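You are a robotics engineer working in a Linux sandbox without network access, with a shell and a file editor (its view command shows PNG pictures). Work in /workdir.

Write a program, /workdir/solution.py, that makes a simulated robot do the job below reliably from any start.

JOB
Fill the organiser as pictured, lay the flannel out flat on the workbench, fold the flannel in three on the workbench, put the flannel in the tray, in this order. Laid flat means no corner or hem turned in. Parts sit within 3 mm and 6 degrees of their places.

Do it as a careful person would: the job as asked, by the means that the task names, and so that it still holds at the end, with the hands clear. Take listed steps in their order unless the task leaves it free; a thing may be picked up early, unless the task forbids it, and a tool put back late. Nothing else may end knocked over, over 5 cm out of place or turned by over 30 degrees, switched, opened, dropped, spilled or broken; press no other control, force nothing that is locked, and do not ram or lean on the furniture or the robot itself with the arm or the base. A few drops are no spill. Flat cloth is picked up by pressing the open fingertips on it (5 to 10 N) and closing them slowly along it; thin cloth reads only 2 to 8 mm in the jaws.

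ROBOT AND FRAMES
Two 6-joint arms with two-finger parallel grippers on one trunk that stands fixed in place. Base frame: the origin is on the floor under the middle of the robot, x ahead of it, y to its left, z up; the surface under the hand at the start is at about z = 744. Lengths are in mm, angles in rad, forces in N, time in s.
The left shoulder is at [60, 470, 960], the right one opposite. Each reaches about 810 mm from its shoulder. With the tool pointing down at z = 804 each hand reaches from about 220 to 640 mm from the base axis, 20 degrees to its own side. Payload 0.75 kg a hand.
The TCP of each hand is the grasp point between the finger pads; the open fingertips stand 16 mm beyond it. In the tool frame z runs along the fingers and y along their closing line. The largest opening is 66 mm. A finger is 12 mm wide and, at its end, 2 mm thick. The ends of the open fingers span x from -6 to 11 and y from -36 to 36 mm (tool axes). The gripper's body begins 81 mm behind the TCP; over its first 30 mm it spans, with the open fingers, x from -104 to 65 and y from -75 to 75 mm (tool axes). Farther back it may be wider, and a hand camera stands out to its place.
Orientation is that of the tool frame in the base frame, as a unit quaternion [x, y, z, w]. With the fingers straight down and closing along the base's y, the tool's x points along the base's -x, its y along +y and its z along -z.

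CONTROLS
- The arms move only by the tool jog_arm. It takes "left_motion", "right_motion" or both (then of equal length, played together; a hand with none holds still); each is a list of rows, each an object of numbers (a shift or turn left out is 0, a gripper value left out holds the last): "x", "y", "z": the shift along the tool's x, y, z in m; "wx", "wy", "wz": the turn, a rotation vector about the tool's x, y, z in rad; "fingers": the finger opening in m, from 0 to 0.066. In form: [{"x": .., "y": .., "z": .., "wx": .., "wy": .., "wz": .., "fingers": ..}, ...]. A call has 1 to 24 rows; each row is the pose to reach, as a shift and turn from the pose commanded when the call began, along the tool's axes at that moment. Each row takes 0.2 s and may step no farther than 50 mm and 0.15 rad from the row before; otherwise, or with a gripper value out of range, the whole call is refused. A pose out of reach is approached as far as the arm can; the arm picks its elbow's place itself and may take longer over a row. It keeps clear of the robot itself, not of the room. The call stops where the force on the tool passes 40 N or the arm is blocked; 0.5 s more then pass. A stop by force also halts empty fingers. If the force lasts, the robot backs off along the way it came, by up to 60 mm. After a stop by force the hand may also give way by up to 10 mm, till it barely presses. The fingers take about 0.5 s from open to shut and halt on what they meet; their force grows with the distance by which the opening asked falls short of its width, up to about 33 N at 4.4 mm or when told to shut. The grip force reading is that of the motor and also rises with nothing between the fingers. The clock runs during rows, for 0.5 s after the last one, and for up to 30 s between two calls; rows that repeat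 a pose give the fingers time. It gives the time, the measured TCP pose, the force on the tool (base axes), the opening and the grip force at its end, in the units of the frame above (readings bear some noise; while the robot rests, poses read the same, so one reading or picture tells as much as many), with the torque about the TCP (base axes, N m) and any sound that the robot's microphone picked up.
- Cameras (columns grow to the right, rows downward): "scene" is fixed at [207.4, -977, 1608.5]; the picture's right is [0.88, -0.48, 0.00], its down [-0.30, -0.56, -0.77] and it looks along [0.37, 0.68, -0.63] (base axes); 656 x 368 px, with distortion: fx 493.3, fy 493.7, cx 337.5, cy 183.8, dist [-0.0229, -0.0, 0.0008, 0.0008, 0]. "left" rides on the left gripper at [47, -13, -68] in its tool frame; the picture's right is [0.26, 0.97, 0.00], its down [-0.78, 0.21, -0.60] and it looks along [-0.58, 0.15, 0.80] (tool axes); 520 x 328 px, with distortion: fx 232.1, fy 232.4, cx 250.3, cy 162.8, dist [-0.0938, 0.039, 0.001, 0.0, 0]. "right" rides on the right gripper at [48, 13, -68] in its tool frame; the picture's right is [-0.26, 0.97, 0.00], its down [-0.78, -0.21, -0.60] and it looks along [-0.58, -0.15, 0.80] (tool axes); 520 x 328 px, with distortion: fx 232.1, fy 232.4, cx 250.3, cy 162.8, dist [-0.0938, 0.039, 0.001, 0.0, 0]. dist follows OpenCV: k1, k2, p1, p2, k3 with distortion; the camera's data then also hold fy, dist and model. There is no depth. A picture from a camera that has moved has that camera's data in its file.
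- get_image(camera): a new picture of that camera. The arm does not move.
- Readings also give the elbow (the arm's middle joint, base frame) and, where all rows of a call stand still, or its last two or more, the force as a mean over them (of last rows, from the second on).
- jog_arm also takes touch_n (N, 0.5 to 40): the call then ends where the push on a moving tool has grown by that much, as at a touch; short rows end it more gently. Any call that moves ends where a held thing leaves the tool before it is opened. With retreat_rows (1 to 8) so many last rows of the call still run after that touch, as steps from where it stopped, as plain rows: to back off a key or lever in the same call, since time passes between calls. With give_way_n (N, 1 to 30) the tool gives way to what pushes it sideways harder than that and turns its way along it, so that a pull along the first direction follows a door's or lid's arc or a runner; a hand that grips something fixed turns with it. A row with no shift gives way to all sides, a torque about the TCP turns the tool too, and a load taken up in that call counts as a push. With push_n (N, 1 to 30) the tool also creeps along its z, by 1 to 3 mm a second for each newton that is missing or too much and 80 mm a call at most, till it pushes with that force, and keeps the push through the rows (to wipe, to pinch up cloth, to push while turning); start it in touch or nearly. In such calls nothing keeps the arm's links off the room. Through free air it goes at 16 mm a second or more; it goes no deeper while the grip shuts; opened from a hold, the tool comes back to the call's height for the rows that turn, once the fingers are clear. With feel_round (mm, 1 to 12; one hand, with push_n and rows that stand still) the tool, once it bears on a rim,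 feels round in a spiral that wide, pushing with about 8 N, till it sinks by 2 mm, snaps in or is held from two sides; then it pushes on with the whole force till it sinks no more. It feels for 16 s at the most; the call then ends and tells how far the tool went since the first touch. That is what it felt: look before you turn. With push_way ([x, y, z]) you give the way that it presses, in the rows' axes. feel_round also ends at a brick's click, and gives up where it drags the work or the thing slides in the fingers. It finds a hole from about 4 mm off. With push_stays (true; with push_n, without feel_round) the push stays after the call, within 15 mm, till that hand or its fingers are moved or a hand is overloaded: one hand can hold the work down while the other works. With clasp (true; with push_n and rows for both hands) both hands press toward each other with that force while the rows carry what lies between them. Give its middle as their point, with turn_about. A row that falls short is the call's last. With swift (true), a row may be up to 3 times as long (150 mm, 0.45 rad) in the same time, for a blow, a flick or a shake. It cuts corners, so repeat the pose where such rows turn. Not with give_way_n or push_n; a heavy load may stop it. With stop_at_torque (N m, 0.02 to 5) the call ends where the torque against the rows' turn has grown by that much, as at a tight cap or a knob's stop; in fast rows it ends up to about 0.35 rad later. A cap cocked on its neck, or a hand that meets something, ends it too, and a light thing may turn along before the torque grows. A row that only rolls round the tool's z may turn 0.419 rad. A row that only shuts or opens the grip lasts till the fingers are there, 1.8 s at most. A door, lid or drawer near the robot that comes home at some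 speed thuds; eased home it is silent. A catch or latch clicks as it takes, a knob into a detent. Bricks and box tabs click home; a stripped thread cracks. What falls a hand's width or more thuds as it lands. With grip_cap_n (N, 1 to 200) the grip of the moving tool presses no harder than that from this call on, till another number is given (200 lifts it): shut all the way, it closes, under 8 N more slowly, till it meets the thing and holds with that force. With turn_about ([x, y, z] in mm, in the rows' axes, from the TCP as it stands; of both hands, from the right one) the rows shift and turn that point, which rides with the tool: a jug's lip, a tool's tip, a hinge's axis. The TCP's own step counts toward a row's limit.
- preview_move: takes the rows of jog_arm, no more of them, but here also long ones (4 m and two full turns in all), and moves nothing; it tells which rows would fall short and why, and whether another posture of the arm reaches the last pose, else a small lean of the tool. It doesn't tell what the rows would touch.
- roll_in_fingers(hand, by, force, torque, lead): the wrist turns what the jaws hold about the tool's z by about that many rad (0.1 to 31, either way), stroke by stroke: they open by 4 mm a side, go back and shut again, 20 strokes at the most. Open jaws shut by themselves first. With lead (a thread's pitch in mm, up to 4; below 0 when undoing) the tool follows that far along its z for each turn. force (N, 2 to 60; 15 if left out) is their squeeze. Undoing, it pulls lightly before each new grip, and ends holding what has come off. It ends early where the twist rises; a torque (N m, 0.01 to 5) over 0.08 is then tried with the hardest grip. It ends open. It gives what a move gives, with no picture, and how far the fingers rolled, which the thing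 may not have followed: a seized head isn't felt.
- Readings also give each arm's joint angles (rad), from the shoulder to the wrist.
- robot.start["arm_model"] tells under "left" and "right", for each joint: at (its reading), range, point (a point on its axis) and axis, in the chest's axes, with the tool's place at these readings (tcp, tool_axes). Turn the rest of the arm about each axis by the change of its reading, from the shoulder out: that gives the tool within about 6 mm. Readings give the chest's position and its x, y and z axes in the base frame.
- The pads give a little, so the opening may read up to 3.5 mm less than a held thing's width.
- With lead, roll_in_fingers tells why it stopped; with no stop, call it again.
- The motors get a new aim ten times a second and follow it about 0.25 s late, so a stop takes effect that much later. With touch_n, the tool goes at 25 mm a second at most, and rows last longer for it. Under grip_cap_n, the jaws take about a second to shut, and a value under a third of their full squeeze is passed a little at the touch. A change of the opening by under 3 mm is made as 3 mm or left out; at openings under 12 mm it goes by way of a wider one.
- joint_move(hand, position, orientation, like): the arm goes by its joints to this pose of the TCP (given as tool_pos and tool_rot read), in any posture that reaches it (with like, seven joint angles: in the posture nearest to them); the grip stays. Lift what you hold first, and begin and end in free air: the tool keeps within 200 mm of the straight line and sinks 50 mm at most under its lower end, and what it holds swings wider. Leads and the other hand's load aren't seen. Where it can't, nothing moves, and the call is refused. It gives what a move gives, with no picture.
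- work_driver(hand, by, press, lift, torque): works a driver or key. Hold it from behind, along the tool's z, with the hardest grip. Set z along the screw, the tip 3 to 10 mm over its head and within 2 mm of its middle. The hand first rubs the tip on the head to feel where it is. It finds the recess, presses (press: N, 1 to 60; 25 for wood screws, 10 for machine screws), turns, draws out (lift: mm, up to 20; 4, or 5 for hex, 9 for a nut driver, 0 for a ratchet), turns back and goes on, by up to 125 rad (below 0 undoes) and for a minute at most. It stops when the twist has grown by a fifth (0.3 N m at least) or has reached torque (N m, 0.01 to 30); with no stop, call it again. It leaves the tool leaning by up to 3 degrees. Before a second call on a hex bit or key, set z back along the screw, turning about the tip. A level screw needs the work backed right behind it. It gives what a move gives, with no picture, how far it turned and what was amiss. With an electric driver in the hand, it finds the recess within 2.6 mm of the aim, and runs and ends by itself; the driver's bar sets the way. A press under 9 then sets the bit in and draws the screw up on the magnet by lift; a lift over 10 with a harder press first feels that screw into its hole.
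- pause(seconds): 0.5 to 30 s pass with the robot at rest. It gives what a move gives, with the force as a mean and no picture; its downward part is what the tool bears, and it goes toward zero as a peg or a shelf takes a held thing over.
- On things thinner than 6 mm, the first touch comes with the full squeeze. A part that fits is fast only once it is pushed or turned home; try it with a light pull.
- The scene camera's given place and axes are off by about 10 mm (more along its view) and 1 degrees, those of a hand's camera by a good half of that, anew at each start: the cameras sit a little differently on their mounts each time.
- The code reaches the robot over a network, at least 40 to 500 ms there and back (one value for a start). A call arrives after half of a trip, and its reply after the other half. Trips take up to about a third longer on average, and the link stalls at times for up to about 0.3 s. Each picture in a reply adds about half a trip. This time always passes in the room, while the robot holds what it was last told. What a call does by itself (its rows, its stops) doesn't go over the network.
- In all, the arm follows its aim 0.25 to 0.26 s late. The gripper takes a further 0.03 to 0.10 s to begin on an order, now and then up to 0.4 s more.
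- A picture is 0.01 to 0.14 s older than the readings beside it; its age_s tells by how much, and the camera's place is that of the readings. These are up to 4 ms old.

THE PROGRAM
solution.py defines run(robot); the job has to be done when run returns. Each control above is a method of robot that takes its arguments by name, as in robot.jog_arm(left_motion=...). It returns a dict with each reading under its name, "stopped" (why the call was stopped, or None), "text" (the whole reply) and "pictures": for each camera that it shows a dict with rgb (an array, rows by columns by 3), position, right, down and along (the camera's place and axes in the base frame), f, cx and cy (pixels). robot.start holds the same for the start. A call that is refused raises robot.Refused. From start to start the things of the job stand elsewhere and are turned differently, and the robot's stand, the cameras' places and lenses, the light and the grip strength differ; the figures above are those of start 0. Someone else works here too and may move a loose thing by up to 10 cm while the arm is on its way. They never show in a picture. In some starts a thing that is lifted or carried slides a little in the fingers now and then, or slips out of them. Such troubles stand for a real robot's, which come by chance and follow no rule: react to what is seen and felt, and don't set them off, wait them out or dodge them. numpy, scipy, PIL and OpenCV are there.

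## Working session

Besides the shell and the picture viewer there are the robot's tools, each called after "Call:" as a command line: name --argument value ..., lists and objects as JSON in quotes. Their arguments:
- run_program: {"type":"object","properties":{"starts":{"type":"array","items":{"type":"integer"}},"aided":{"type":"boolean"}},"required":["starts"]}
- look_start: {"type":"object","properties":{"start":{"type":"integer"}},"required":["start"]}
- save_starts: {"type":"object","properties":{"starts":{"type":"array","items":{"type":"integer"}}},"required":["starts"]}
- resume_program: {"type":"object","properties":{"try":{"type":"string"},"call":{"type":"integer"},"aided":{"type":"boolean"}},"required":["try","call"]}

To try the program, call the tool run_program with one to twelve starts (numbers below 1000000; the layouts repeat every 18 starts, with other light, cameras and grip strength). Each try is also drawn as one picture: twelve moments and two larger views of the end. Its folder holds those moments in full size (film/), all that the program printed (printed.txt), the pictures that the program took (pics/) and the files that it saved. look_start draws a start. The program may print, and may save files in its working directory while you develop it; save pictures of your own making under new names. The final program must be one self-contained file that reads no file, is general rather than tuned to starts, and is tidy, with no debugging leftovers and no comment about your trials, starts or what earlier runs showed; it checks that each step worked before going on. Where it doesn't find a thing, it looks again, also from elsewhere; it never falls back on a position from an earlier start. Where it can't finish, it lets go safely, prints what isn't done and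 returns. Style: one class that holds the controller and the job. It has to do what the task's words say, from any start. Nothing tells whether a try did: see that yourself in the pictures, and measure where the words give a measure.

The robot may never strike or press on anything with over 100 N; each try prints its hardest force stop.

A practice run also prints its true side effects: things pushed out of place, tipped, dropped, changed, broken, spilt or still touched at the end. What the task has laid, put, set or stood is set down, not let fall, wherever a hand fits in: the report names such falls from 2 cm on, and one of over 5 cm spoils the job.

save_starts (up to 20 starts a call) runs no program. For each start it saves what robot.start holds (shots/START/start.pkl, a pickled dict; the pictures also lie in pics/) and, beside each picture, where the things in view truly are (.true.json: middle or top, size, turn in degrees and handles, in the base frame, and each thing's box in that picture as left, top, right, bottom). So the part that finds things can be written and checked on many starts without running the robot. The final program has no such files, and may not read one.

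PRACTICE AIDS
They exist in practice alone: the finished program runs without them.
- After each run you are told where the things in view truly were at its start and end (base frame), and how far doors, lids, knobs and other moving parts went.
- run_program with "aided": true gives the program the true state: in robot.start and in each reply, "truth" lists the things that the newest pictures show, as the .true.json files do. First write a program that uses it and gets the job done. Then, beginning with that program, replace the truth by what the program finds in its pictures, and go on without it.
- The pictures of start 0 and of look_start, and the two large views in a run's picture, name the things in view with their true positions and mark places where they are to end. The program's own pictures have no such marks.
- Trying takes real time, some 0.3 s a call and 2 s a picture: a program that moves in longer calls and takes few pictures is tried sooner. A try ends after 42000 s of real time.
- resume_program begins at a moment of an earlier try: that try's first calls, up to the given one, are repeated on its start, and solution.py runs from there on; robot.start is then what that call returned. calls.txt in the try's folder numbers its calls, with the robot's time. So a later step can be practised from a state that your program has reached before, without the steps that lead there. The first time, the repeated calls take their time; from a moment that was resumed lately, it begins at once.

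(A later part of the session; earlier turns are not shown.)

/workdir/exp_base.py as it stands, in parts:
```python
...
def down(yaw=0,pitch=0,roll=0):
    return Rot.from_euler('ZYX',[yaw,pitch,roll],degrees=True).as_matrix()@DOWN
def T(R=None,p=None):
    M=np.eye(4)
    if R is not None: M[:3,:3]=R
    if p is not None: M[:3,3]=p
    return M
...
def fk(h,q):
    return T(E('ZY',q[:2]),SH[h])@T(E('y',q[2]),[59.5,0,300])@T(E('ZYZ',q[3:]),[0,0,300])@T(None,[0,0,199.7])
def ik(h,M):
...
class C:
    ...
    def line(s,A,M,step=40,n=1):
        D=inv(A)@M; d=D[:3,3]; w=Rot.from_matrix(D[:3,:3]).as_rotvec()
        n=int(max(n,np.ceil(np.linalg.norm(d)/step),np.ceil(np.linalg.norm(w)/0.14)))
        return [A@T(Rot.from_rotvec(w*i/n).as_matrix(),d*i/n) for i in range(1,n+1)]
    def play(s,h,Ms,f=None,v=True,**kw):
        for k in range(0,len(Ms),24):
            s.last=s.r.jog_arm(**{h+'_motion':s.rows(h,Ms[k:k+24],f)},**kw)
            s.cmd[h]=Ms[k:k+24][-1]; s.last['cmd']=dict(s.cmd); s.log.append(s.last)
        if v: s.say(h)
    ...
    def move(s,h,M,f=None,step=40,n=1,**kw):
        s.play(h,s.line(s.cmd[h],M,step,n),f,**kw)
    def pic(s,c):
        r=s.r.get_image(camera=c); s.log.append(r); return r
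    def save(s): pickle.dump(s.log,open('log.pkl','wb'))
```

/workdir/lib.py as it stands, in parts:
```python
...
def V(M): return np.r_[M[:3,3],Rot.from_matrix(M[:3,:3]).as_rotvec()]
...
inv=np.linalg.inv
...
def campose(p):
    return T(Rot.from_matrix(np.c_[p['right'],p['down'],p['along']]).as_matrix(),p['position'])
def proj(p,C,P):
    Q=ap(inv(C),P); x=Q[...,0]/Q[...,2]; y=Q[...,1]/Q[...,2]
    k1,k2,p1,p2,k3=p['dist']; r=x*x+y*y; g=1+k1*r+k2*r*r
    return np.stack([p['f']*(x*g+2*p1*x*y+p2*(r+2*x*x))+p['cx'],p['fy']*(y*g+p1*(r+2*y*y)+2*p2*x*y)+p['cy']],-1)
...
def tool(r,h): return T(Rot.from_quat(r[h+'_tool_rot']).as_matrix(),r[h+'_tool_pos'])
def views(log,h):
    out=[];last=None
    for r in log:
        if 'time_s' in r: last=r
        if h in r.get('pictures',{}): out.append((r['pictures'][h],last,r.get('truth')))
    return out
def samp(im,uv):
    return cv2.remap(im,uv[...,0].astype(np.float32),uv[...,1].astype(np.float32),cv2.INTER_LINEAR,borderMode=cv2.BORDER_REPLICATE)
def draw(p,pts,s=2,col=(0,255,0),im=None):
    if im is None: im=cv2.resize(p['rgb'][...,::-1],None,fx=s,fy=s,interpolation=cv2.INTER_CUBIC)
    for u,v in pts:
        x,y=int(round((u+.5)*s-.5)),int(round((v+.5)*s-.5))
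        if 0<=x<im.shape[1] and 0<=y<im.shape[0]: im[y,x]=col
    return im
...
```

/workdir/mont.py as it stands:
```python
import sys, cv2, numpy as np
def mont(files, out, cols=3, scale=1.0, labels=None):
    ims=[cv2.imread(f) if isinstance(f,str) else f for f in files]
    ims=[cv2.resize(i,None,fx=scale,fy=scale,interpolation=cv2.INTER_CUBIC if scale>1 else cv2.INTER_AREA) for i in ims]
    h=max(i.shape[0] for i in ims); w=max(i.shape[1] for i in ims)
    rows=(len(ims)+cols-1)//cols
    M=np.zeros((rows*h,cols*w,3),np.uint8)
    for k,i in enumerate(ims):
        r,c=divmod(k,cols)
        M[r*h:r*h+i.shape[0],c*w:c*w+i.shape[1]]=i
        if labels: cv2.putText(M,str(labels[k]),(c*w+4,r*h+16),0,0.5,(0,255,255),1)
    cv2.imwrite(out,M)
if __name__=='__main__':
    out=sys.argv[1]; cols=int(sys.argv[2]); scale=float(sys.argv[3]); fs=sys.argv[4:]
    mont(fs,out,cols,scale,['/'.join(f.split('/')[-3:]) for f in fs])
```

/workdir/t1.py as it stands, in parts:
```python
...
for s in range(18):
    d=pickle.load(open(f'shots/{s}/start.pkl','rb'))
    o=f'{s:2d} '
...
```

```bash
cd /workdir; python3 -c "import matplotlib; print(matplotlib.__version__)"; pip list 2>/dev/null | head -30; which gcc g++ cc; cat > t3.py <<'E'
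from exp_base import *
ims=[]
for s in (4,7):
    log=pickle.load(open(f'runs/004_start{s}/log.pkl','rb'))[2:]
    tl=lambda r:T(Rot.from_quat(r['left_tool_rot']).as_matrix(),r['left_tool_pos'])
    Q=np.array([(ik('left',tl(r))+np.array(r['left_joint angles'])[[0,1,3,4,5,6]]*[-1,1,1,-1,1,-1])/2 for r in log]); Cm=np.array([ik('left',r['cmd']['left']) for r in log])
    im=np.full((6*160,980,3),255,np.uint8)
    for j in range(6):
        sc=75/[.02,.06,.06,.02,.05,.03][j]
        for A,col in((Cm,(255,0,0)),(Q,(0,0,255))):
            cv2.polylines(im,[np.c_[np.arange(len(A))*6+5,80+160*j-sc*(A[:,j]-Cm[0,j])].astype(np.int32)],False,col)
    ims.append(im)
    if s==4:
        for k in list(range(58,90)): print(k,(Cm[k]-Cm[k-1])*1e3,(Q[k]-Q[k-1])*1e3,(Q[k]-Cm[k])*1e3)
cv2.imwrite('tmp/a.png',np.hstack(ims))
E
python3 t3.py
```

```text
58 [-1.5  4.  -4.  -1.5  3.  -2. ] [-2.2  4.8 -4.6  0.  -0.2 -4.7] [ 2.7 -1.8  3.2 -4.7  0.6  2.4]
59 [-1.5  4.  -4.  -1.5  3.  -2. ] [-1.5  3.7 -2.6 -0.2  0.4 -0.9] [ 2.7 -2.1  4.6 -3.4 -2.   3.5]
60 [-1.5  4.  -4.  -1.5  3.  -2. ] [-2.1  4.1 -3.3 -0.6  5.2  0.1] [ 2.1 -2.   5.3 -2.5  0.1  5.7]
61 [0. 0. 0. 0. 0. 0.] [ 0.   0.2 -0.3  0.   0.1  0. ] [ 2.1 -1.8  5.  -2.5  0.3  5.7]
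62 [0. 0. 0. 0. 0. 0.] [0. 0. 0. 0. 0. 0.] [ 2.1 -1.8  5.  -2.5  0.3  5.7]
63 [0. 0. 0. 0. 0. 0.] [0. 0. 0. 0. 0. 0.] [ 2.1 -1.8  5.  -2.5  0.3  5.7]
64 [0. 0. 0. 0. 0. 0.] [0. 0. 0. 0. 0. 0.] [ 2.1 -1.8  5.  -2.5  0.3  5.7]
65 [0. 0. 0. 0. 0. 0.] [0. 0. 0. 0. 0. 0.] [ 2.1 -1.8  5.  -2.5  0.3  5.7]
66 [0. 0. 0. 0. 0. 0.] [0. 0. 0. 0. 0. 0.] [ 2.1 -1.8  5.  -2.5  0.3  5.7]
67 [  4.1 -18.4 -36.7 -14.5  18.8  16.5] [  0.1  -0.2 -26.3 -14.7  11.7   7.2] [-1.8 16.4 15.5 -2.7 -6.8 -3.7]
68 [ -0.9  36.8  40.2  27.6   0.2 -36.4] [  0.6  19.1  17.2  20.3   2.2 -22.5] [ -0.3  -1.3  -7.5 -10.   -4.8  10.2]
69 [0. 0. 0. 0. 0. 0.] [ 1.   1.2  0.6  1.8  1.4 -2.3] [ 0.7 -0.1 -6.9 -8.2 -3.4  7.9]
70 [  7.5 -55.7  14.9 -22.8   2.8  21.5] [  5.3 -27.4  12.5 -16.6   7.9  13.8] [-1.5 28.2 -9.4 -2.   1.7  0.1]
71 [-16.7  31.1 -56.1  -1.5 -11.6   4.2] [-11.8  -0.6 -32.6  -4.6 -15.2   5.6] [ 3.5 -3.5 14.1 -5.1 -1.9  1.5]
72 [ 0.  0. -0. -0.  0.  0.] [-0.2  0.4 -2.2 -0.   0.8  0.7] [ 3.2 -3.1 11.9 -5.1 -1.1  2.3]
73 [ 9.5 -3.1 77.5 25.7  0.9  0.1] [ 7.2  1.5 66.  21.5 -0.6 -0.3] [ 0.9  1.5  0.4 -9.3 -2.6  1.9]
74 [  2.2   0.4 -69.   -7.8  -9.6 -13.6] [  2.1  -1.4 -58.   -5.9  -6.2  -6.6] [ 0.9 -0.3 11.4 -7.4  0.8  8.9]
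75 [ 0.  0. -0. -0.  0.  0.] [ 0.   0.2 -0.7 -0.   0.5  0. ] [ 0.9 -0.1 10.7 -7.4  1.3  8.9]
76 [ -6.1  40.   63.9 -10.9   2.8   0.5] [-5.8 31.2 44.7 -7.6  6.2 -7.1] [ 1.2 -8.9 -8.5 -4.1  4.8  1.4]
77 [  3.3 -44.1 -43.4  16.  -20.7  12.1] [ -0.2 -11.1 -29.3  14.1 -15.9   6.1] [-2.2 24.1  5.6 -6.   9.6 -4.5]
78 [ 0. -0.  0. -0. -0.  0.] [ 0.4 -1.4 -0.5 -0.9 -0.3  0.8] [-1.8 22.8  5.1 -6.9  9.2 -3.8]
79 [-15.3  39.6  31.6 -19.5  39.  -22.6] [-14.2  11.1  20.  -14.5  31.3 -16.5] [-0.7 -5.8 -6.5 -1.8  1.6  2.3]
80 [  7.6 -54.6 -26.9  16.7 -38.8  -0.3] [  5.  -23.7  -8.1   4.6 -36.5  -0.3] [ -3.2  25.2  12.3 -13.9   3.8   2.2]
81 [-0.  0.  0.  0.  0. -0.] [ 0.3 -0.3 -0.1  4.4 -5.8  0.6] [-2.9 24.8 12.2 -9.5 -1.9  2.8]
82 [  2.1   3.9 -28.8  -6.5   4.1  24.8] [ -0.3  -1.  -32.8  -2.3   6.9  18.5] [-5.2 20.   8.2 -5.3  0.9 -3.5]
83 [ -6.2  59.5  21.9 -14.2  19.8  10.2] [  0.5  30.1  17.4 -11.4  10.5  10.8] [ 1.4 -9.5  3.6 -2.5 -8.4 -2.9]
84 [0. 0. 0. 0. 0. 0.] [-0.1 -0.1  0.2 -1.  -0.1 -0.1] [ 1.3 -9.6  3.8 -3.5 -8.5 -3. ]
85 [ 7.2  1.  10.8  9.6 -0.5  2.7] [2.7 5.2 7.8 1.5 3.2 1. ] [ -3.3  -5.4   0.9 -11.5  -4.7  -4.7]
86 [ 15.3 -39.6  20.6   2.2  -5.5  -8.4] [ 17.6 -10.5  21.    3.5  -1.2   0.1] [ -0.9  23.7   1.2 -10.2  -0.4   3.7]
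87 [-0.  0.  0. -0.  0. -0.] [ 0.1 -0.   0.   0.  -0.   0.1] [ -0.8  23.7   1.3 -10.2  -0.4   3.8]
88 [-16.   22.   -3.7  13.  -24.9  -2.3] [-11.7  -0.3   0.2  13.7 -17.4  -2.5] [ 3.6  1.4  5.2 -9.6  7.   3.6]
89 [ 15.4  18.7 -55.7  -2.1  52.    9.1] [ 11.9  11.1 -49.3  -0.5  42.6   5.2] [ 0.1 -6.2 11.7 -8.  -2.3 -0.4]Traceback (most recent call last):
  File "<string>", line 1, in <module>
    import matplotlib; print(matplotlib.__version__)
    ^^^^^^^^^^^^^^^^^
ModuleNotFoundError: No module named 'matplotlib'
which: no gcc in (/usr/local/sbin:/usr/local/bin:/usr/sbin:/usr/bin:/sbin:/bin)
which: no g++ in (/usr/local/sbin:/usr/local/bin:/usr/sbin:/usr/bin:/sbin:/bin)
which: no cc in (/usr/local/sbin:/usr/local/bin:/usr/sbin:/usr/bin:/sbin:/bin)
```

View /workdir/tmp/a.png

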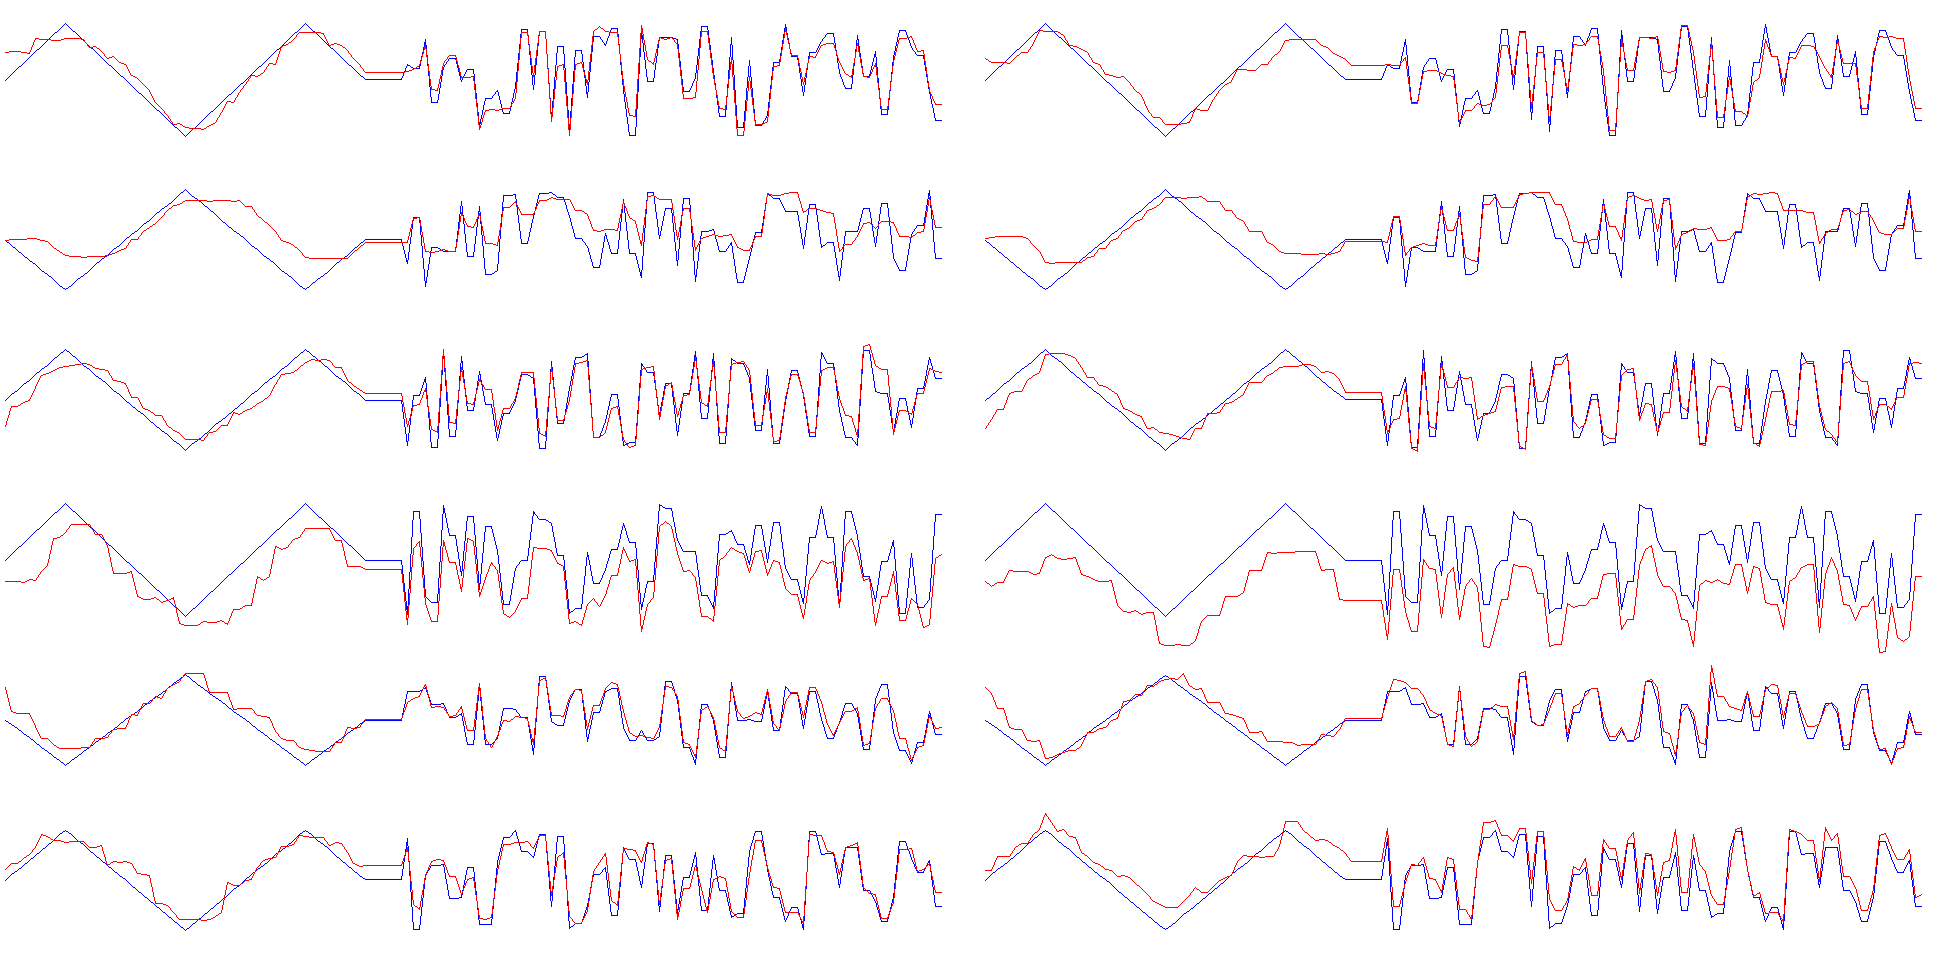

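```bash
cd /workdir
cat >> exp_base.py <<'E'
def lookpose(c,h,R,target,dist,uv=(250,90)):
    p=c.r.start['pictures'][h] if 'pictures' in c.r.start and h in c.r.start['pictures'] else None
    s=-1 if h=='left' else 1
    pos=np.array([47,13*s,-68.]); ray=np.array([-.58,-.15*s,.8])+(uv[1]-163)/232*np.array([-.78,-.21*s,-.6])+(uv[0]-250)/232*np.array([-.26*s,.97,0]); ray/=np.linalg.norm(ray)
    return T(R,np.array(target)-R@(pos+ray*dist))
HANDPTS=np.array([[x,y,z] for x in(-104,65) for y in(-75,75) for z in(-81,-140)]+[[0,36,16],[0,-36,16],[0,0,-240]])
def truth(c):
    D={}
    for r in c.log:
        for t in r.get('truth',[]): D[t['name']]=t
    return D
E
cat exp_base.py > solution.py; cat >> solution.py <<'E'
def run(robot):
    c=C(robot); D=truth(c)
    b=np.array(D['facial kit board']['centre']); org=b+[95,0,30]; tray=np.array(D['tray']['centre'])
    rng=np.random.default_rng(int(b[0]))
    def sample(h,n,tg,spread,dist,yaw,pitch,zmin):
        out=[]
        while len(out)<n:
            y=rng.uniform(*yaw)
            M=lookpose(c,h,down(y,rng.uniform(*pitch),rng.uniform(-20,20)),tg+np.r_[rng.uniform(-spread,spread,2),0],rng.uniform(*dist))
            P=HANDPTS@M[:3,:3].T+M[:3,3]; q=ik(h,M)
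            if q is None or q[4]<.4 or P[:,2].min()<zmin or P[:,0].min()<230 or (P[:,0]-.4*(P[:,2]-850)).max()>org[0]+130: continue
            out.append((y,M))
        return [m for _,m in sorted(out,key=lambda a:a[0])]
    def jmove(h,M):
        a=ik(h,c.cmd[h]); b=ik(h,M); n=1
        while True:
            Ms=[fk(h,a+(b-a)*i/n) for i in range(n+1)]
            if all(len(c.line(A,B,45))==1 for A,B in zip(Ms,Ms[1:])): break
            n+=1
        c.play(h,Ms[1:]+[M],v=False)
    c.move('right',T(down(),[300,-400,1050]))
    h='left'
    for M in sample(h,30,org,25,(160,330),(-150,120),(-25,35),885)+sample(h,24,b+[-90,0,30],70,(170,300),(-150,130),(-45,30),885)[::-1]:
        jmove(h,M); c.pic(h)
    jmove(h,T(down(0,20),[380,470,1000]))
    for f in (50,35,20,0): c.move(h,c.cmd[h],f=f,v=False); c.pic(h)
    jmove(h,T(down(30),[300,620,1050]))
    h='right'
    for M in sample(h,16,tray,40,(220,380),(-60,120),(-25,35),885)+sample(h,8,org,25,(250,450),(20,100),(-45,15),900)[::-1]:
        jmove(h,M); c.pic(h)
    jmove(h,T(down(0,10),[450,-400,1000]))
    for f in (66,50,35,20,0): c.move(h,c.cmd[h],f=f,v=False); c.pic(h)
    c.save()
E
```

```text
(no output)
```

Call:
run_program --starts '[0,7,15]' --aided true

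```text
start 0: the program ran to its end; ended at 209 s after 178 calls; force stops 0; side effects: none; picture: runs/005_start0/film.png
truly, at the start (base frame, mm): cleanser bottle middle [406.0, 219.0, 796.0], turned -88.0 degrees; rose toner flask middle [407.0, 470.0, 761.0], turned -13.0 degrees; serum dropper bottle middle [331.0, 353.0, 791.0], turned -50.0 degrees; clay mask pot middle [323.0, 291.0, 775.0], turned -88.0 degrees; mask mixing cup middle [337.0, 188.0, 774.0], turned 34.0 degrees; eye balm pot middle [275.0, 372.0, 773.0], turned -168.0 degrees; flannel middle [488.0, 2.0, 762.0], its own corners [[511.0, -90.0, 747.0], [502.0, -19.0, 747.0], [526.0, 185.0, 755.0], [633.0, -32.0, 749.0]], 41% lying open; workbench top [641.0, -41.0, 744.0], turned -88.0 degrees; cloth tray top [488.0, -311.0, 748.0], turned -115.0 degrees; tray middle [488.0, -311.0, 754.0], turned -115.0 degrees; facial kit board middle [437.0, 296.0, 748.0], turned -88.0 degrees
truly, at the end (base frame, mm): cleanser bottle middle [406.0, 219.0, 796.0], turned -88.0 degrees; rose toner flask middle [407.0, 470.0, 761.0], turned -13.0 degrees; serum dropper bottle middle [331.0, 353.0, 791.0], turned -50.0 degrees; clay mask pot middle [323.0, 291.0, 775.0], turned -88.0 degrees; mask mixing cup middle [337.0, 188.0, 774.0], turned 34.0 degrees; eye balm pot middle [275.0, 372.0, 773.0], turned -168.0 degrees; flannel middle [488.0, 2.0, 762.0], its own corners [[511.0, -90.0, 747.0], [502.0, -19.0, 747.0], [526.0, 185.0, 755.0], [633.0, -32.0, 749.0]], 41% lying open; workbench top [641.0, -41.0, 744.0], turned -88.0 degrees; cloth tray top [488.0, -311.0, 748.0], turned -115.0 degrees; tray middle [488.0, -311.0, 754.0], turned -115.0 degrees
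right t 2.1 cmd [ 300. -400. 1050.] err [ 3.5  0.5 -1.6] [ 0.5 -0.1 -0.1] F [6.6, 2.4, 1.5] None 66.0 0.0

start 7: the program ran to its end; ended at 153 s after 178 calls; force stops 0; side effects: none; picture: runs/005_start7/film.png
truly, at the start (base frame, mm): cleanser bottle middle [398.0, 316.0, 787.0], turned -89.0 degrees; rose toner flask middle [396.0, 466.0, 785.0], turned -89.0 degrees; serum dropper bottle middle [289.0, 447.0, 782.0], turned 126.0 degrees; clay mask pot middle [317.0, 389.0, 766.0], turned -89.0 degrees; mask mixing cup middle [286.0, 311.0, 764.0], turned -119.0 degrees; eye balm pot middle [321.0, 501.0, 764.0], turned 107.0 degrees; flannel middle [475.0, 96.0, 752.0], its own corners [[495.0, 3.0, 738.0], [488.0, 74.0, 738.0], [517.0, 278.0, 746.0], [619.0, 58.0, 739.0]], 41% lying open; workbench top [627.0, 49.0, 735.0], turned -89.0 degrees; cloth tray top [450.0, -217.0, 739.0], turned -94.0 degrees; tray middle [450.0, -217.0, 745.0], turned -94.0 degrees; facial kit board middle [432.0, 391.0, 739.0], turned -89.0 degrees; facial organiser middle [527.0, 392.0, 756.0], turned -89.0 degrees
truly, at the end (base frame, mm): cleanser bottle middle [398.0, 316.0, 787.0], turned -89.0 degrees; rose toner flask middle [396.0, 466.0, 785.0], turned -89.0 degrees; serum dropper bottle middle [289.0, 447.0, 782.0], turned 126.0 degrees; clay mask pot middle [317.0, 389.0, 766.0], turned -89.0 degrees; mask mixing cup middle [286.0, 311.0, 764.0], turned -119.0 degrees; eye balm pot middle [321.0, 501.0, 764.0], turned 107.0 degrees; flannel middle [475.0, 96.0, 752.0], its own corners [[495.0, 3.0, 738.0], [488.0, 74.0, 738.0], [517.0, 278.0, 746.0], [619.0, 58.0, 739.0]], 41% lying open; workbench top [627.0, 49.0, 735.0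], turned -89.0 degrees; cloth tray top [450.0, -217.0, 739.0], turned -94.0 degrees; tray middle [450.0, -217.0, 745.0], turned -94.0 degrees; facial kit board middle [432.0, 391.0, 739.0], turned -89.0 degrees; facial organiser middle [527.0, 392.0, 756.0], turned -89.0 degrees
right t 2.2 cmd [ 300. -400. 1050.] err [ 3.4  2.8 -2. ] [ 0.5  0.5 -0.3] F [7.3, 2.3, 4.4] None 66.0 0.0

start 15: the program ran to its end; ended at 165 s after 178 calls; force stops 0; side effects: none; picture: runs/005_start15/film.png
truly, at the start (base frame, mm): cleanser bottle middle [396.0, 237.0, 784.0], turned -88.0 degrees; rose toner flask middle [338.0, 420.0, 782.0], turned 147.0 degrees; serum dropper bottle middle [384.0, 355.0, 779.0], turned -163.0 degrees; clay mask pot middle [314.0, 310.0, 763.0], turned -88.0 degrees; mask mixing cup middle [317.0, 232.0, 761.0], turned -88.0 degrees; eye balm pot middle [256.0, 471.0, 749.0], turned -172.0 degrees; flannel middle [477.0, 19.0, 749.0], its own corners [[499.0, -73.0, 735.0], [491.0, -2.0, 735.0], [516.0, 202.0, 743.0], [622.0, -16.0, 736.0]], 41% lying open; workbench top [630.0, -25.0, 732.0], turned -88.0 degrees; cloth tray top [481.0, -264.0, 736.0], turned -105.0 degrees; tray middle [481.0, -264.0, 742.0], turned -105.0 degrees; facial kit board middle [429.0, 313.0, 736.0], turned -88.0 degrees
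truly, at the end (base frame, mm): cleanser bottle middle [396.0, 237.0, 784.0], turned -88.0 degrees; rose toner flask middle [338.0, 420.0, 782.0], turned 147.0 degrees; serum dropper bottle middle [384.0, 355.0, 779.0], turned -163.0 degrees; clay mask pot middle [314.0, 310.0, 763.0], turned -88.0 degrees; mask mixing cup middle [317.0, 232.0, 761.0], turned -88.0 degrees; eye balm pot middle [256.0, 471.0, 749.0], turned -172.0 degrees; flannel middle [477.0, 19.0, 749.0], its own corners [[499.0, -73.0, 735.0], [491.0, -2.0, 735.0], [516.0, 202.0, 743.0], [622.0, -16.0, 736.0]], 41% lying open; cloth tray top [481.0, -264.0, 736.0], turned -105.0 degrees; tray middle [481.0, -264.0, 742.0], turned -105.0 degrees; facial kit board middle [429.0, 313.0, 736.0], turned -88.0 degrees
right t 2.0 cmd [ 300. -400. 1050.] err [3.8 0.  1.1] [ 0.5  0.2 -0.1] F [6.8, 1.5, 2.6] None 66.0 0.0
```

```bash
cd /workdir; cat > t3.py <<'E'
from lib import *
from mont import mont
log=pickle.load(open('runs/005_start15/log.pkl','rb'))
ims=[]
for h,ks in (('right',(-5,-3,-1)),('left',(-8,-3,-1))):
  vs=views(log,h)
  for k in ks:
    p,l,_=vs[k]; Ct=inv(tool(l,h))@campose(p); o=l[h+'_opening']/2
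    q=dict(p); q['rgb']=(255*(p['rgb']/255)**.5).astype(np.uint8)
    P=[[x,s*o,16] for s in(-1,1) for x in np.linspace(-6,6,30)]+[[x,s*o,0] for s in(-1,1) for x in np.linspace(-6,6,10)]
    ims.append(draw(q,proj(p,Ct,np.array(P)),s=1.7))
mont([ims[k] for k in (0,3,1,4,2,5)],'tmp/a.png',2)
E
python3 t3.py
```

```text
(no output)
```

View /workdir/tmp/a.png

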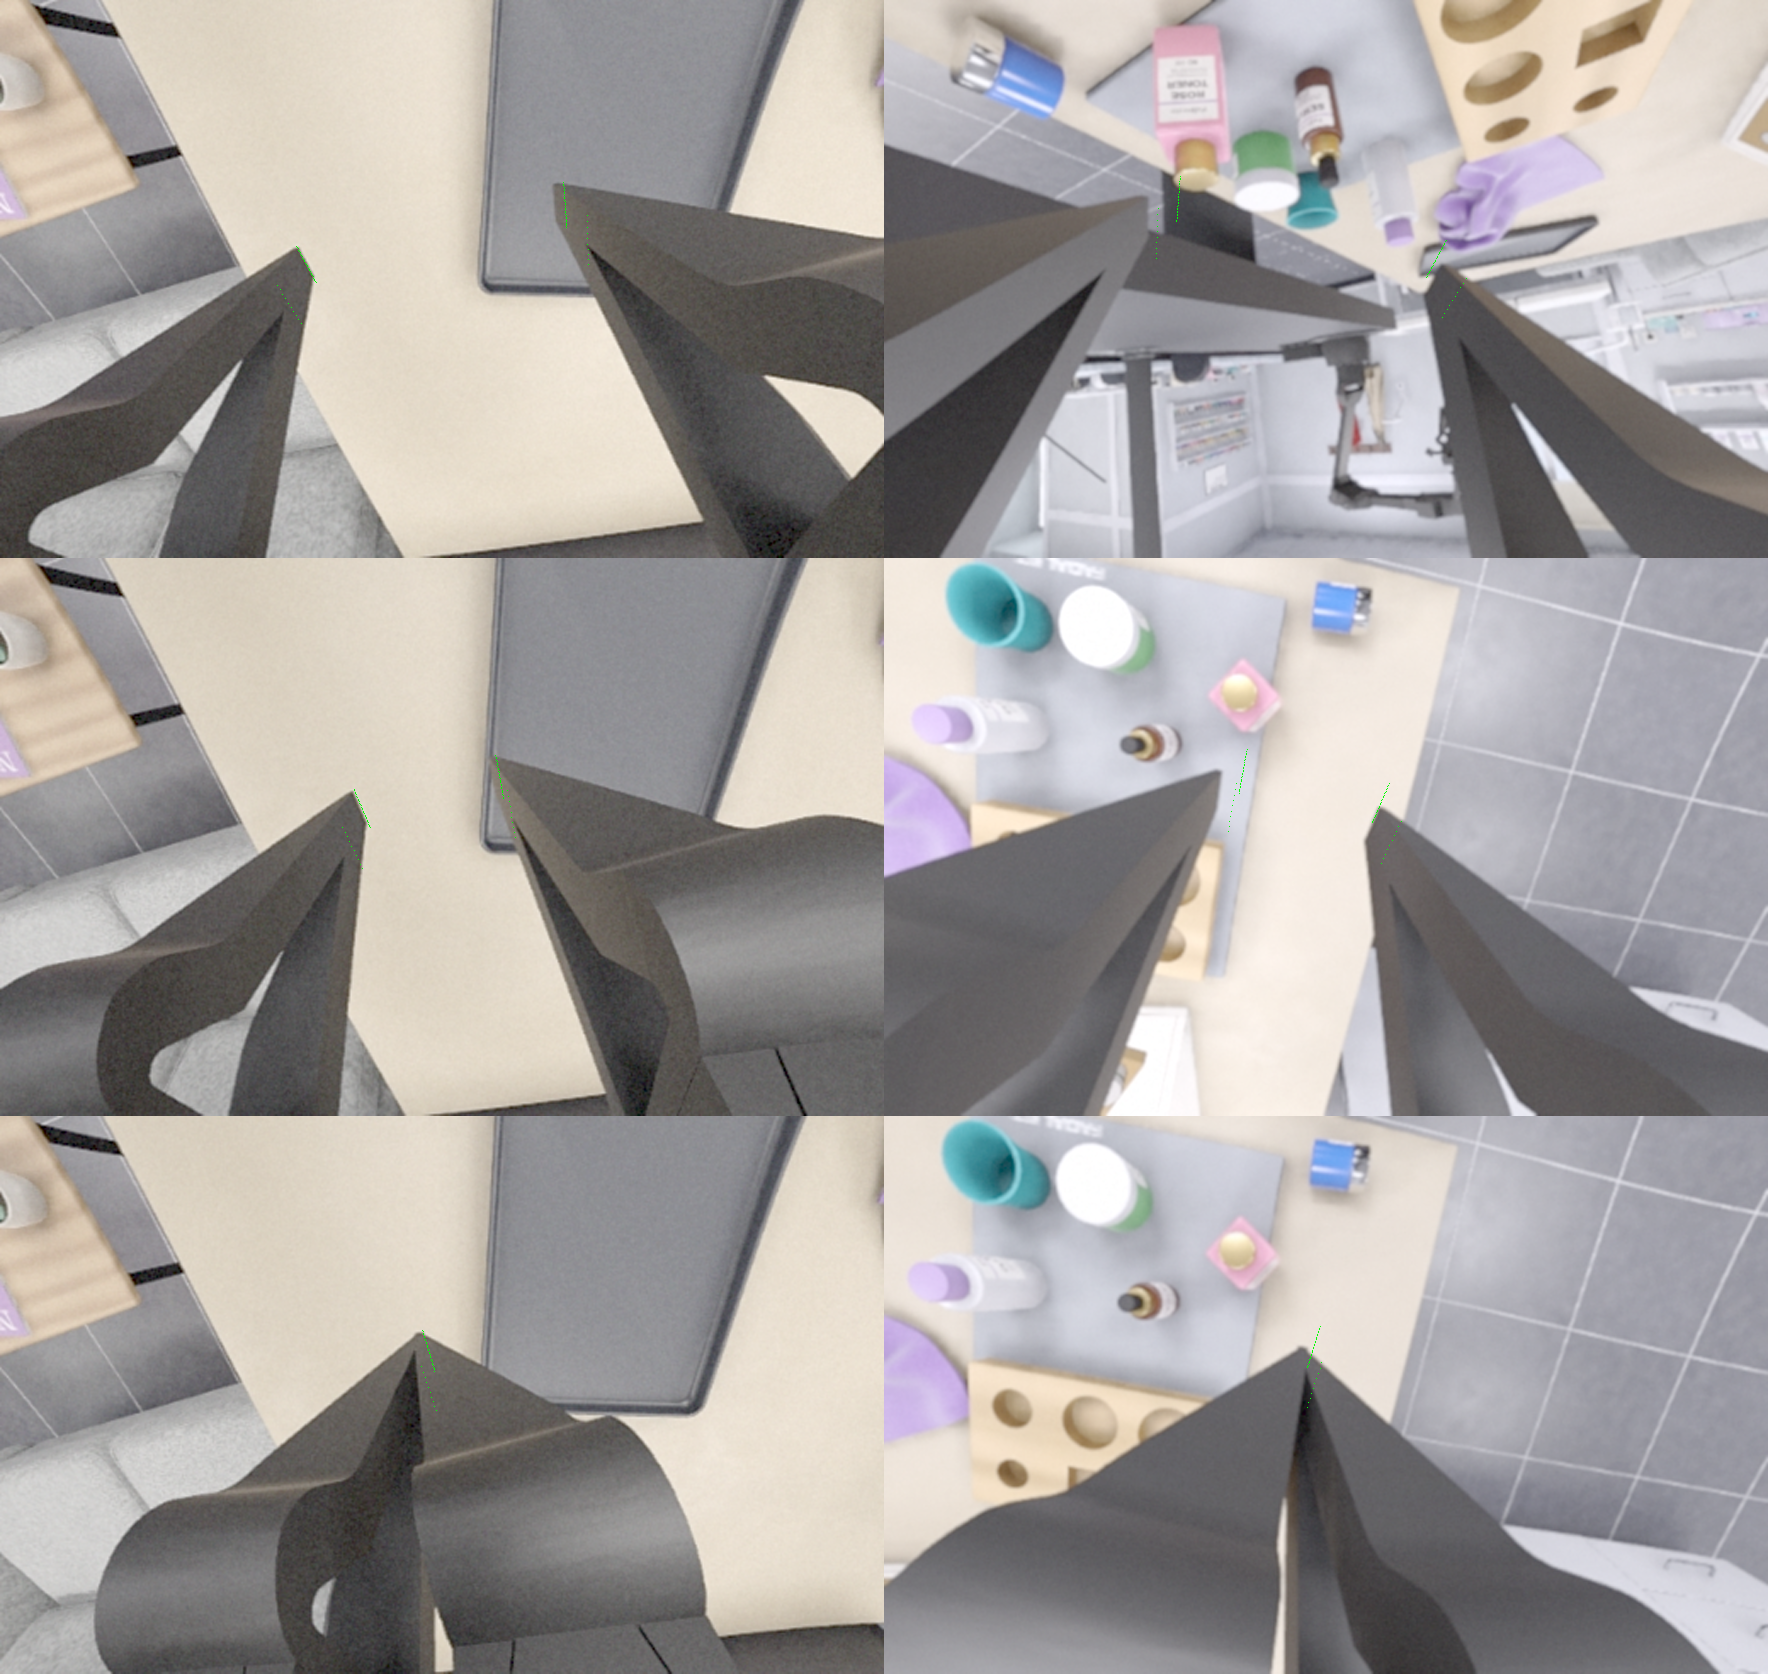

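```bash
cd /workdir; cat >> lib.py <<'E'
def edge(g,u,n,w,minc=4):
    s=np.arange(-w-1,w+1.01,.25); L=samp(g,u[:,None]+n[:,None]*s[:,None])
    D=L[:,4:]-L[:,:-4]; s=s[2:-2]; k=D.argmax(1); i=np.arange(len(k)); kk=k.clip(2,len(s)-3)
    a,b,c=D[i,kk-2],D[i,kk],D[i,kk+2]; off=s[kk]+.5*.5*(a-c)/np.minimum(a-2*b+c,-1e-6)
    ok=(k==kk)&(b>minc)&(u[:,0]>w)&(u[:,0]<g.shape[1]-1-w)&(u[:,1]>w)&(u[:,1]<g.shape[0]-1-w)
    return ok,u+n*off[:,None],L
def normals(p,C,P,Tn,N):
    u=proj(p,C,P); t=proj(p,C,P+Tn*.1)-u; o=proj(p,C,P+N*.1)-u
    n=np.c_[-t[:,1],t[:,0]]; n/=np.linalg.norm(n,axis=1)[:,None]; n*=np.sign((n*o).sum(1))[:,None]
    return u,n
E
cat > fing.py <<'E'
from lib import *
from mont import mont
NOM={}
def fmodel(g,o):
    zt,w0,a,w1,a1,t0,b,y0=g
    P=[];Tn=[];N=[]
    for s in(-1,1):
        for x in np.linspace(-4.5,4.5,8): P.append([x,s*(o/2+y0),zt]);Tn.append([1,0,0]);N.append([0,-s,0])
        for d in np.linspace(3,50,14): P.append([-w0-a*d,s*(o/2+y0),zt-d]);Tn.append([-a,0,-1]);N.append([0,-s,0])
        for d in np.linspace(3,42,14): P.append([w1+a1*d,s*(o/2+t0+b*d),zt-d]);Tn.append([a1,s*b,-1]);N.append([1,0,0])
    return np.array(P),np.array(Tn,float),np.array(N,float)
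G0=np.array([16,6,.27,6,.27,2,.33,0])
def coarse(p,C,o,g):
    P,Tn,N=fmodel(G0,o); u,n=normals(p,C,P,Tn,N)
    r=np.arange(-12,12.1,1.5); D=np.stack(np.meshgrid(r,r,r),-1).reshape(-1,3)
    U=proj(p,C,P[None]-D[:,None]); gl=np.log(cv2.GaussianBlur(g,(0,0),1.5)+15)
    sc=np.clip(samp(gl,U+n*3)-samp(gl,U-n*3),-1,1).sum(1)
    return T(None,D[sc.argmax()])@C
def gray(p): return cv2.GaussianBlur(p['rgb'].astype(np.float32).mean(2),(0,0),.6)
if __name__=='__main__':
    groups=[]
    for h in('left','right'):
        Ms=[]
        for s in range(18):
            d=pickle.load(open(f'shots/{s}/start.pkl','rb')); Ms.append(inv(tool(d,h))@campose(d['pictures'][h]))
        NOM[h]=T(Rot.from_matrix([m[:3,:3] for m in Ms]).mean().as_matrix(),np.mean([m[:3,3] for m in Ms],0)); print(NOM[h])
        for s in range(18):
            d=pickle.load(open(f'shots/{s}/start.pkl','rb')); vs=[(d['pictures'][h],66.)]
            if s in(0,7,15):
                vs+=[(p,l[h+'_opening']) for p,l,_ in views(pickle.load(open(f'runs/005_start{s}/log.pkl','rb')),h)[-5:-2]]
            groups.append(dict(h=h,s=s,vs=vs,g=[gray(p) for p,_ in vs]))
            groups[-1]['v']=V(coarse(vs[0][0],NOM[h],66,groups[-1]['g'][0])@inv(NOM[h]))
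    G=G0.copy()
    cam=lambda h,v:T(Rot.from_rotvec(v[3:]).as_matrix()@NOM[h][:3,:3],NOM[h][:3,3]+v[:3])
    for w in(12,8,5,3,2,2):
        for q in groups:
            q['m']=[]
            for (p,o),g in zip(q['vs'],q['g']):
                u,n=normals(p,cam(q['h'],q['v']),*fmodel(G,o)); ok,m,L=edge(g,u,n,w); q['m'].append((ok,m,n))
        def res(q,G,v):
            return np.concatenate([((proj(p,cam(q['h'],v),fmodel(G,o)[0])-m)*n).sum(1)[ok] for (p,o),(ok,m,n) in zip(q['vs'],q['m'])]+[v[:3]/4*.3,np.degrees(v[3:])/.5*.3])
        f=lambda x:np.concatenate([res(q,x[:8],x[8+6*i:14+6*i]) for i,q in enumerate(groups)]+[[(x[0]-16)*3,(x[1]-x[3])*3,(x[2]-x[4])*0]])
        x0=np.r_[G,np.concatenate([q['v'] for q in groups])]
        sp=np.zeros((len(f(x0)),len(x0)),int); sp[:,:8]=1; k=0
        for i,q in enumerate(groups): n=len(res(q,G,q['v'])); sp[k:k+n,8+6*i:14+6*i]=1; k+=n
        from scipy.optimize._numdiff import approx_derivative
        x=x0
        for it in range(3):
            r=f(x); Jm=approx_derivative(f,x,'2-point',sparsity=sp).toarray(); W=1/(1+(r/(w/4))**2)
            x=x-np.linalg.solve(Jm.T@(Jm*W[:,None]),Jm.T@(r*W))
        G=x[:8]
        for i,q in enumerate(groups): q['v']=x[8+6*i:14+6*i]
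        print(G.round(4).tolist(),np.median(abs(f(x))))
    for q in groups: print(q['h'],q['s'],q['v'][:3],np.degrees(q['v'][3:]),np.median(abs(res(q,G,q['v']))).round(2),q['m'][0][0].sum())
    pickle.dump({(q['h'],q['s']):cam(q['h'],q['v']) for q in groups},open('tmp/mounts.pkl','wb'))
E
python3 fing.py
```

```text
[[  0.26  -0.78  -0.58  46.64]
 [  0.97   0.21   0.15 -13.18]
 [ -0.    -0.6    0.8  -68.28]
 [  0.     0.     0.     1.  ]]
[[ -0.26  -0.78  -0.58  48.1 ]
 [  0.97  -0.21  -0.15  12.04]
 [  0.    -0.6    0.8  -67.92]
 [  0.     0.     0.     1.  ]]
[16.1411, 5.4971, 0.1787, 5.7194, 0.1932, 2.6642, 0.2942, 2.1424] 0.3809758352441661
[16.108, 5.4511, 0.1616, 5.4234, 0.2521, 2.2377, 0.2729, 1.6454] 0.1964420598995964
[16.0803, 5.3274, 0.1635, 5.335, 0.2521, 2.1107, 0.2742, 1.3472] 0.19040452203952132
[16.0533, 5.2551, 0.1653, 5.2663, 0.2518, 2.1141, 0.2751, 1.154] 0.17629647484877947
[16.0333, 5.1882, 0.1659, 5.1965, 0.2534, 2.2822, 0.2689, 1.0148] 0.1650097842401625
[16.0328, 5.1547, 0.1661, 5.1636, 0.2539, 2.3758, 0.2674, 0.963] 0.16845110455330609
left 0 [-1.18  5.91 -5.4 ] [ 1.23 -0.25  0.64] 0.23 71
left 1 [ 1.38  3.35 -6.68] [2.01 0.26 1.19] 0.13 72
left 2 [-4.86  3.15 -1.59] [ 1.78 -0.96  0.58] 0.12 72
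left 3 [-3.27  3.86 -5.68] [ 1.29 -0.93  0.94] 0.13 66
left 4 [ 1.54  2.9  -9.94] [ 1.53 -0.23  0.16] 0.15 72
left 5 [ 3.85  2.06 -1.65] [2.43 0.65 1.19] 0.11 71
left 6 [-5.32  3.47  2.38] [ 1.22 -0.5   0.35] 0.12 68
left 7 [-2.04 -0.94 -5.75] [ 3.09 -0.4   1.71] 0.23 72
left 8 [ 4.56  3.26 -9.87] [ 1.48 -0.53  0.9 ] 0.16 72
left 9 [ 0.71 10.95 -1.73] [-0.17  0.75 -0.02] 0.13 72
left 10 [-5.23  1.69  3.08] [ 2.09 -0.64  0.74] 0.2 72
left 11 [2.34 4.35 1.04] [2.04 0.96 1.06] 0.17 72
left 12 [-8.53  1.15  1.78] [ 2.38 -1.29  0.89] 0.18 72
left 13 [-5.54  5.66 -5.32] [ 1.65 -0.71  0.06] 0.1 70
left 14 [-1.93  2.42  1.84] [ 1.82 -0.04  0.79] 0.15 72
left 15 [0.01 4.99 6.13] [0.63 1.39 0.56] 0.35 70
left 16 [ 7.75  4.23 -9.04] [1.96 0.31 1.2 ] 0.13 69
left 17 [ 6.38  4.04 -1.89] [1.29 1.46 0.35] 0.11 72
right 0 [-6.17 -3.84 -7.25] [-1.04 -0.5  -0.69] 0.19 72
right 1 [-8.54 -6.5   1.44] [-1.22 -1.16 -0.38] 0.17 71
right 2 [ 1.81 -2.45 -5.54] [-1.58  0.76 -0.6 ] 0.14 71
right 3 [-0.24 -3.66 -5.39] [-1.1   0.16 -0.54] 0.12 71
right 4 [-3.1  -2.99 -7.08] [-1.78 -0.02 -0.51] 0.13 70
right 5 [-3.93 -2.9  -3.22] [-1.36 -0.23 -0.49] 0.12 72
right 6 [-2.99 -1.41 -3.9 ] [-1.84 -0.32 -0.95] 0.11 71
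right 7 [ -0.33  -0.35 -12.01] [-2.   -0.28 -1.45] 0.24 71
right 8 [  1.83  -7.43 -17.66] [-1.81 -0.31 -0.1 ] 0.16 71
right 9 [-9.89 -5.32 10.24] [-0.63 -0.77  0.03] 0.17 66
right 10 [-6.1  -1.6   1.36] [-2.09 -0.75 -1.18] 0.18 71
right 11 [-0.86 -3.53 -4.91] [-1.83 -0.33 -1.1 ] 0.13 71
right 12 [-9.63 -0.19  1.69] [-1.73 -1.02 -0.81] 0.11 72
right 13 [ 1.41 -1.38 -8.87] [-2.27  0.35 -0.94] 0.17 71
right 14 [-3.49 -4.74  1.61] [-1.66 -0.72  0.04] 0.15 71
right 15 [ 1.62 -2.14 -7.48] [-2.07  0.76 -0.53] 0.2 71
right 16 [ 0.85 -4.2  -6.27] [-1.51  0.9  -0.34] 0.16 71
right 17 [-0.05 -3.09 -9.77] [-1.95 -0.12 -1.24] 0.12 72
```

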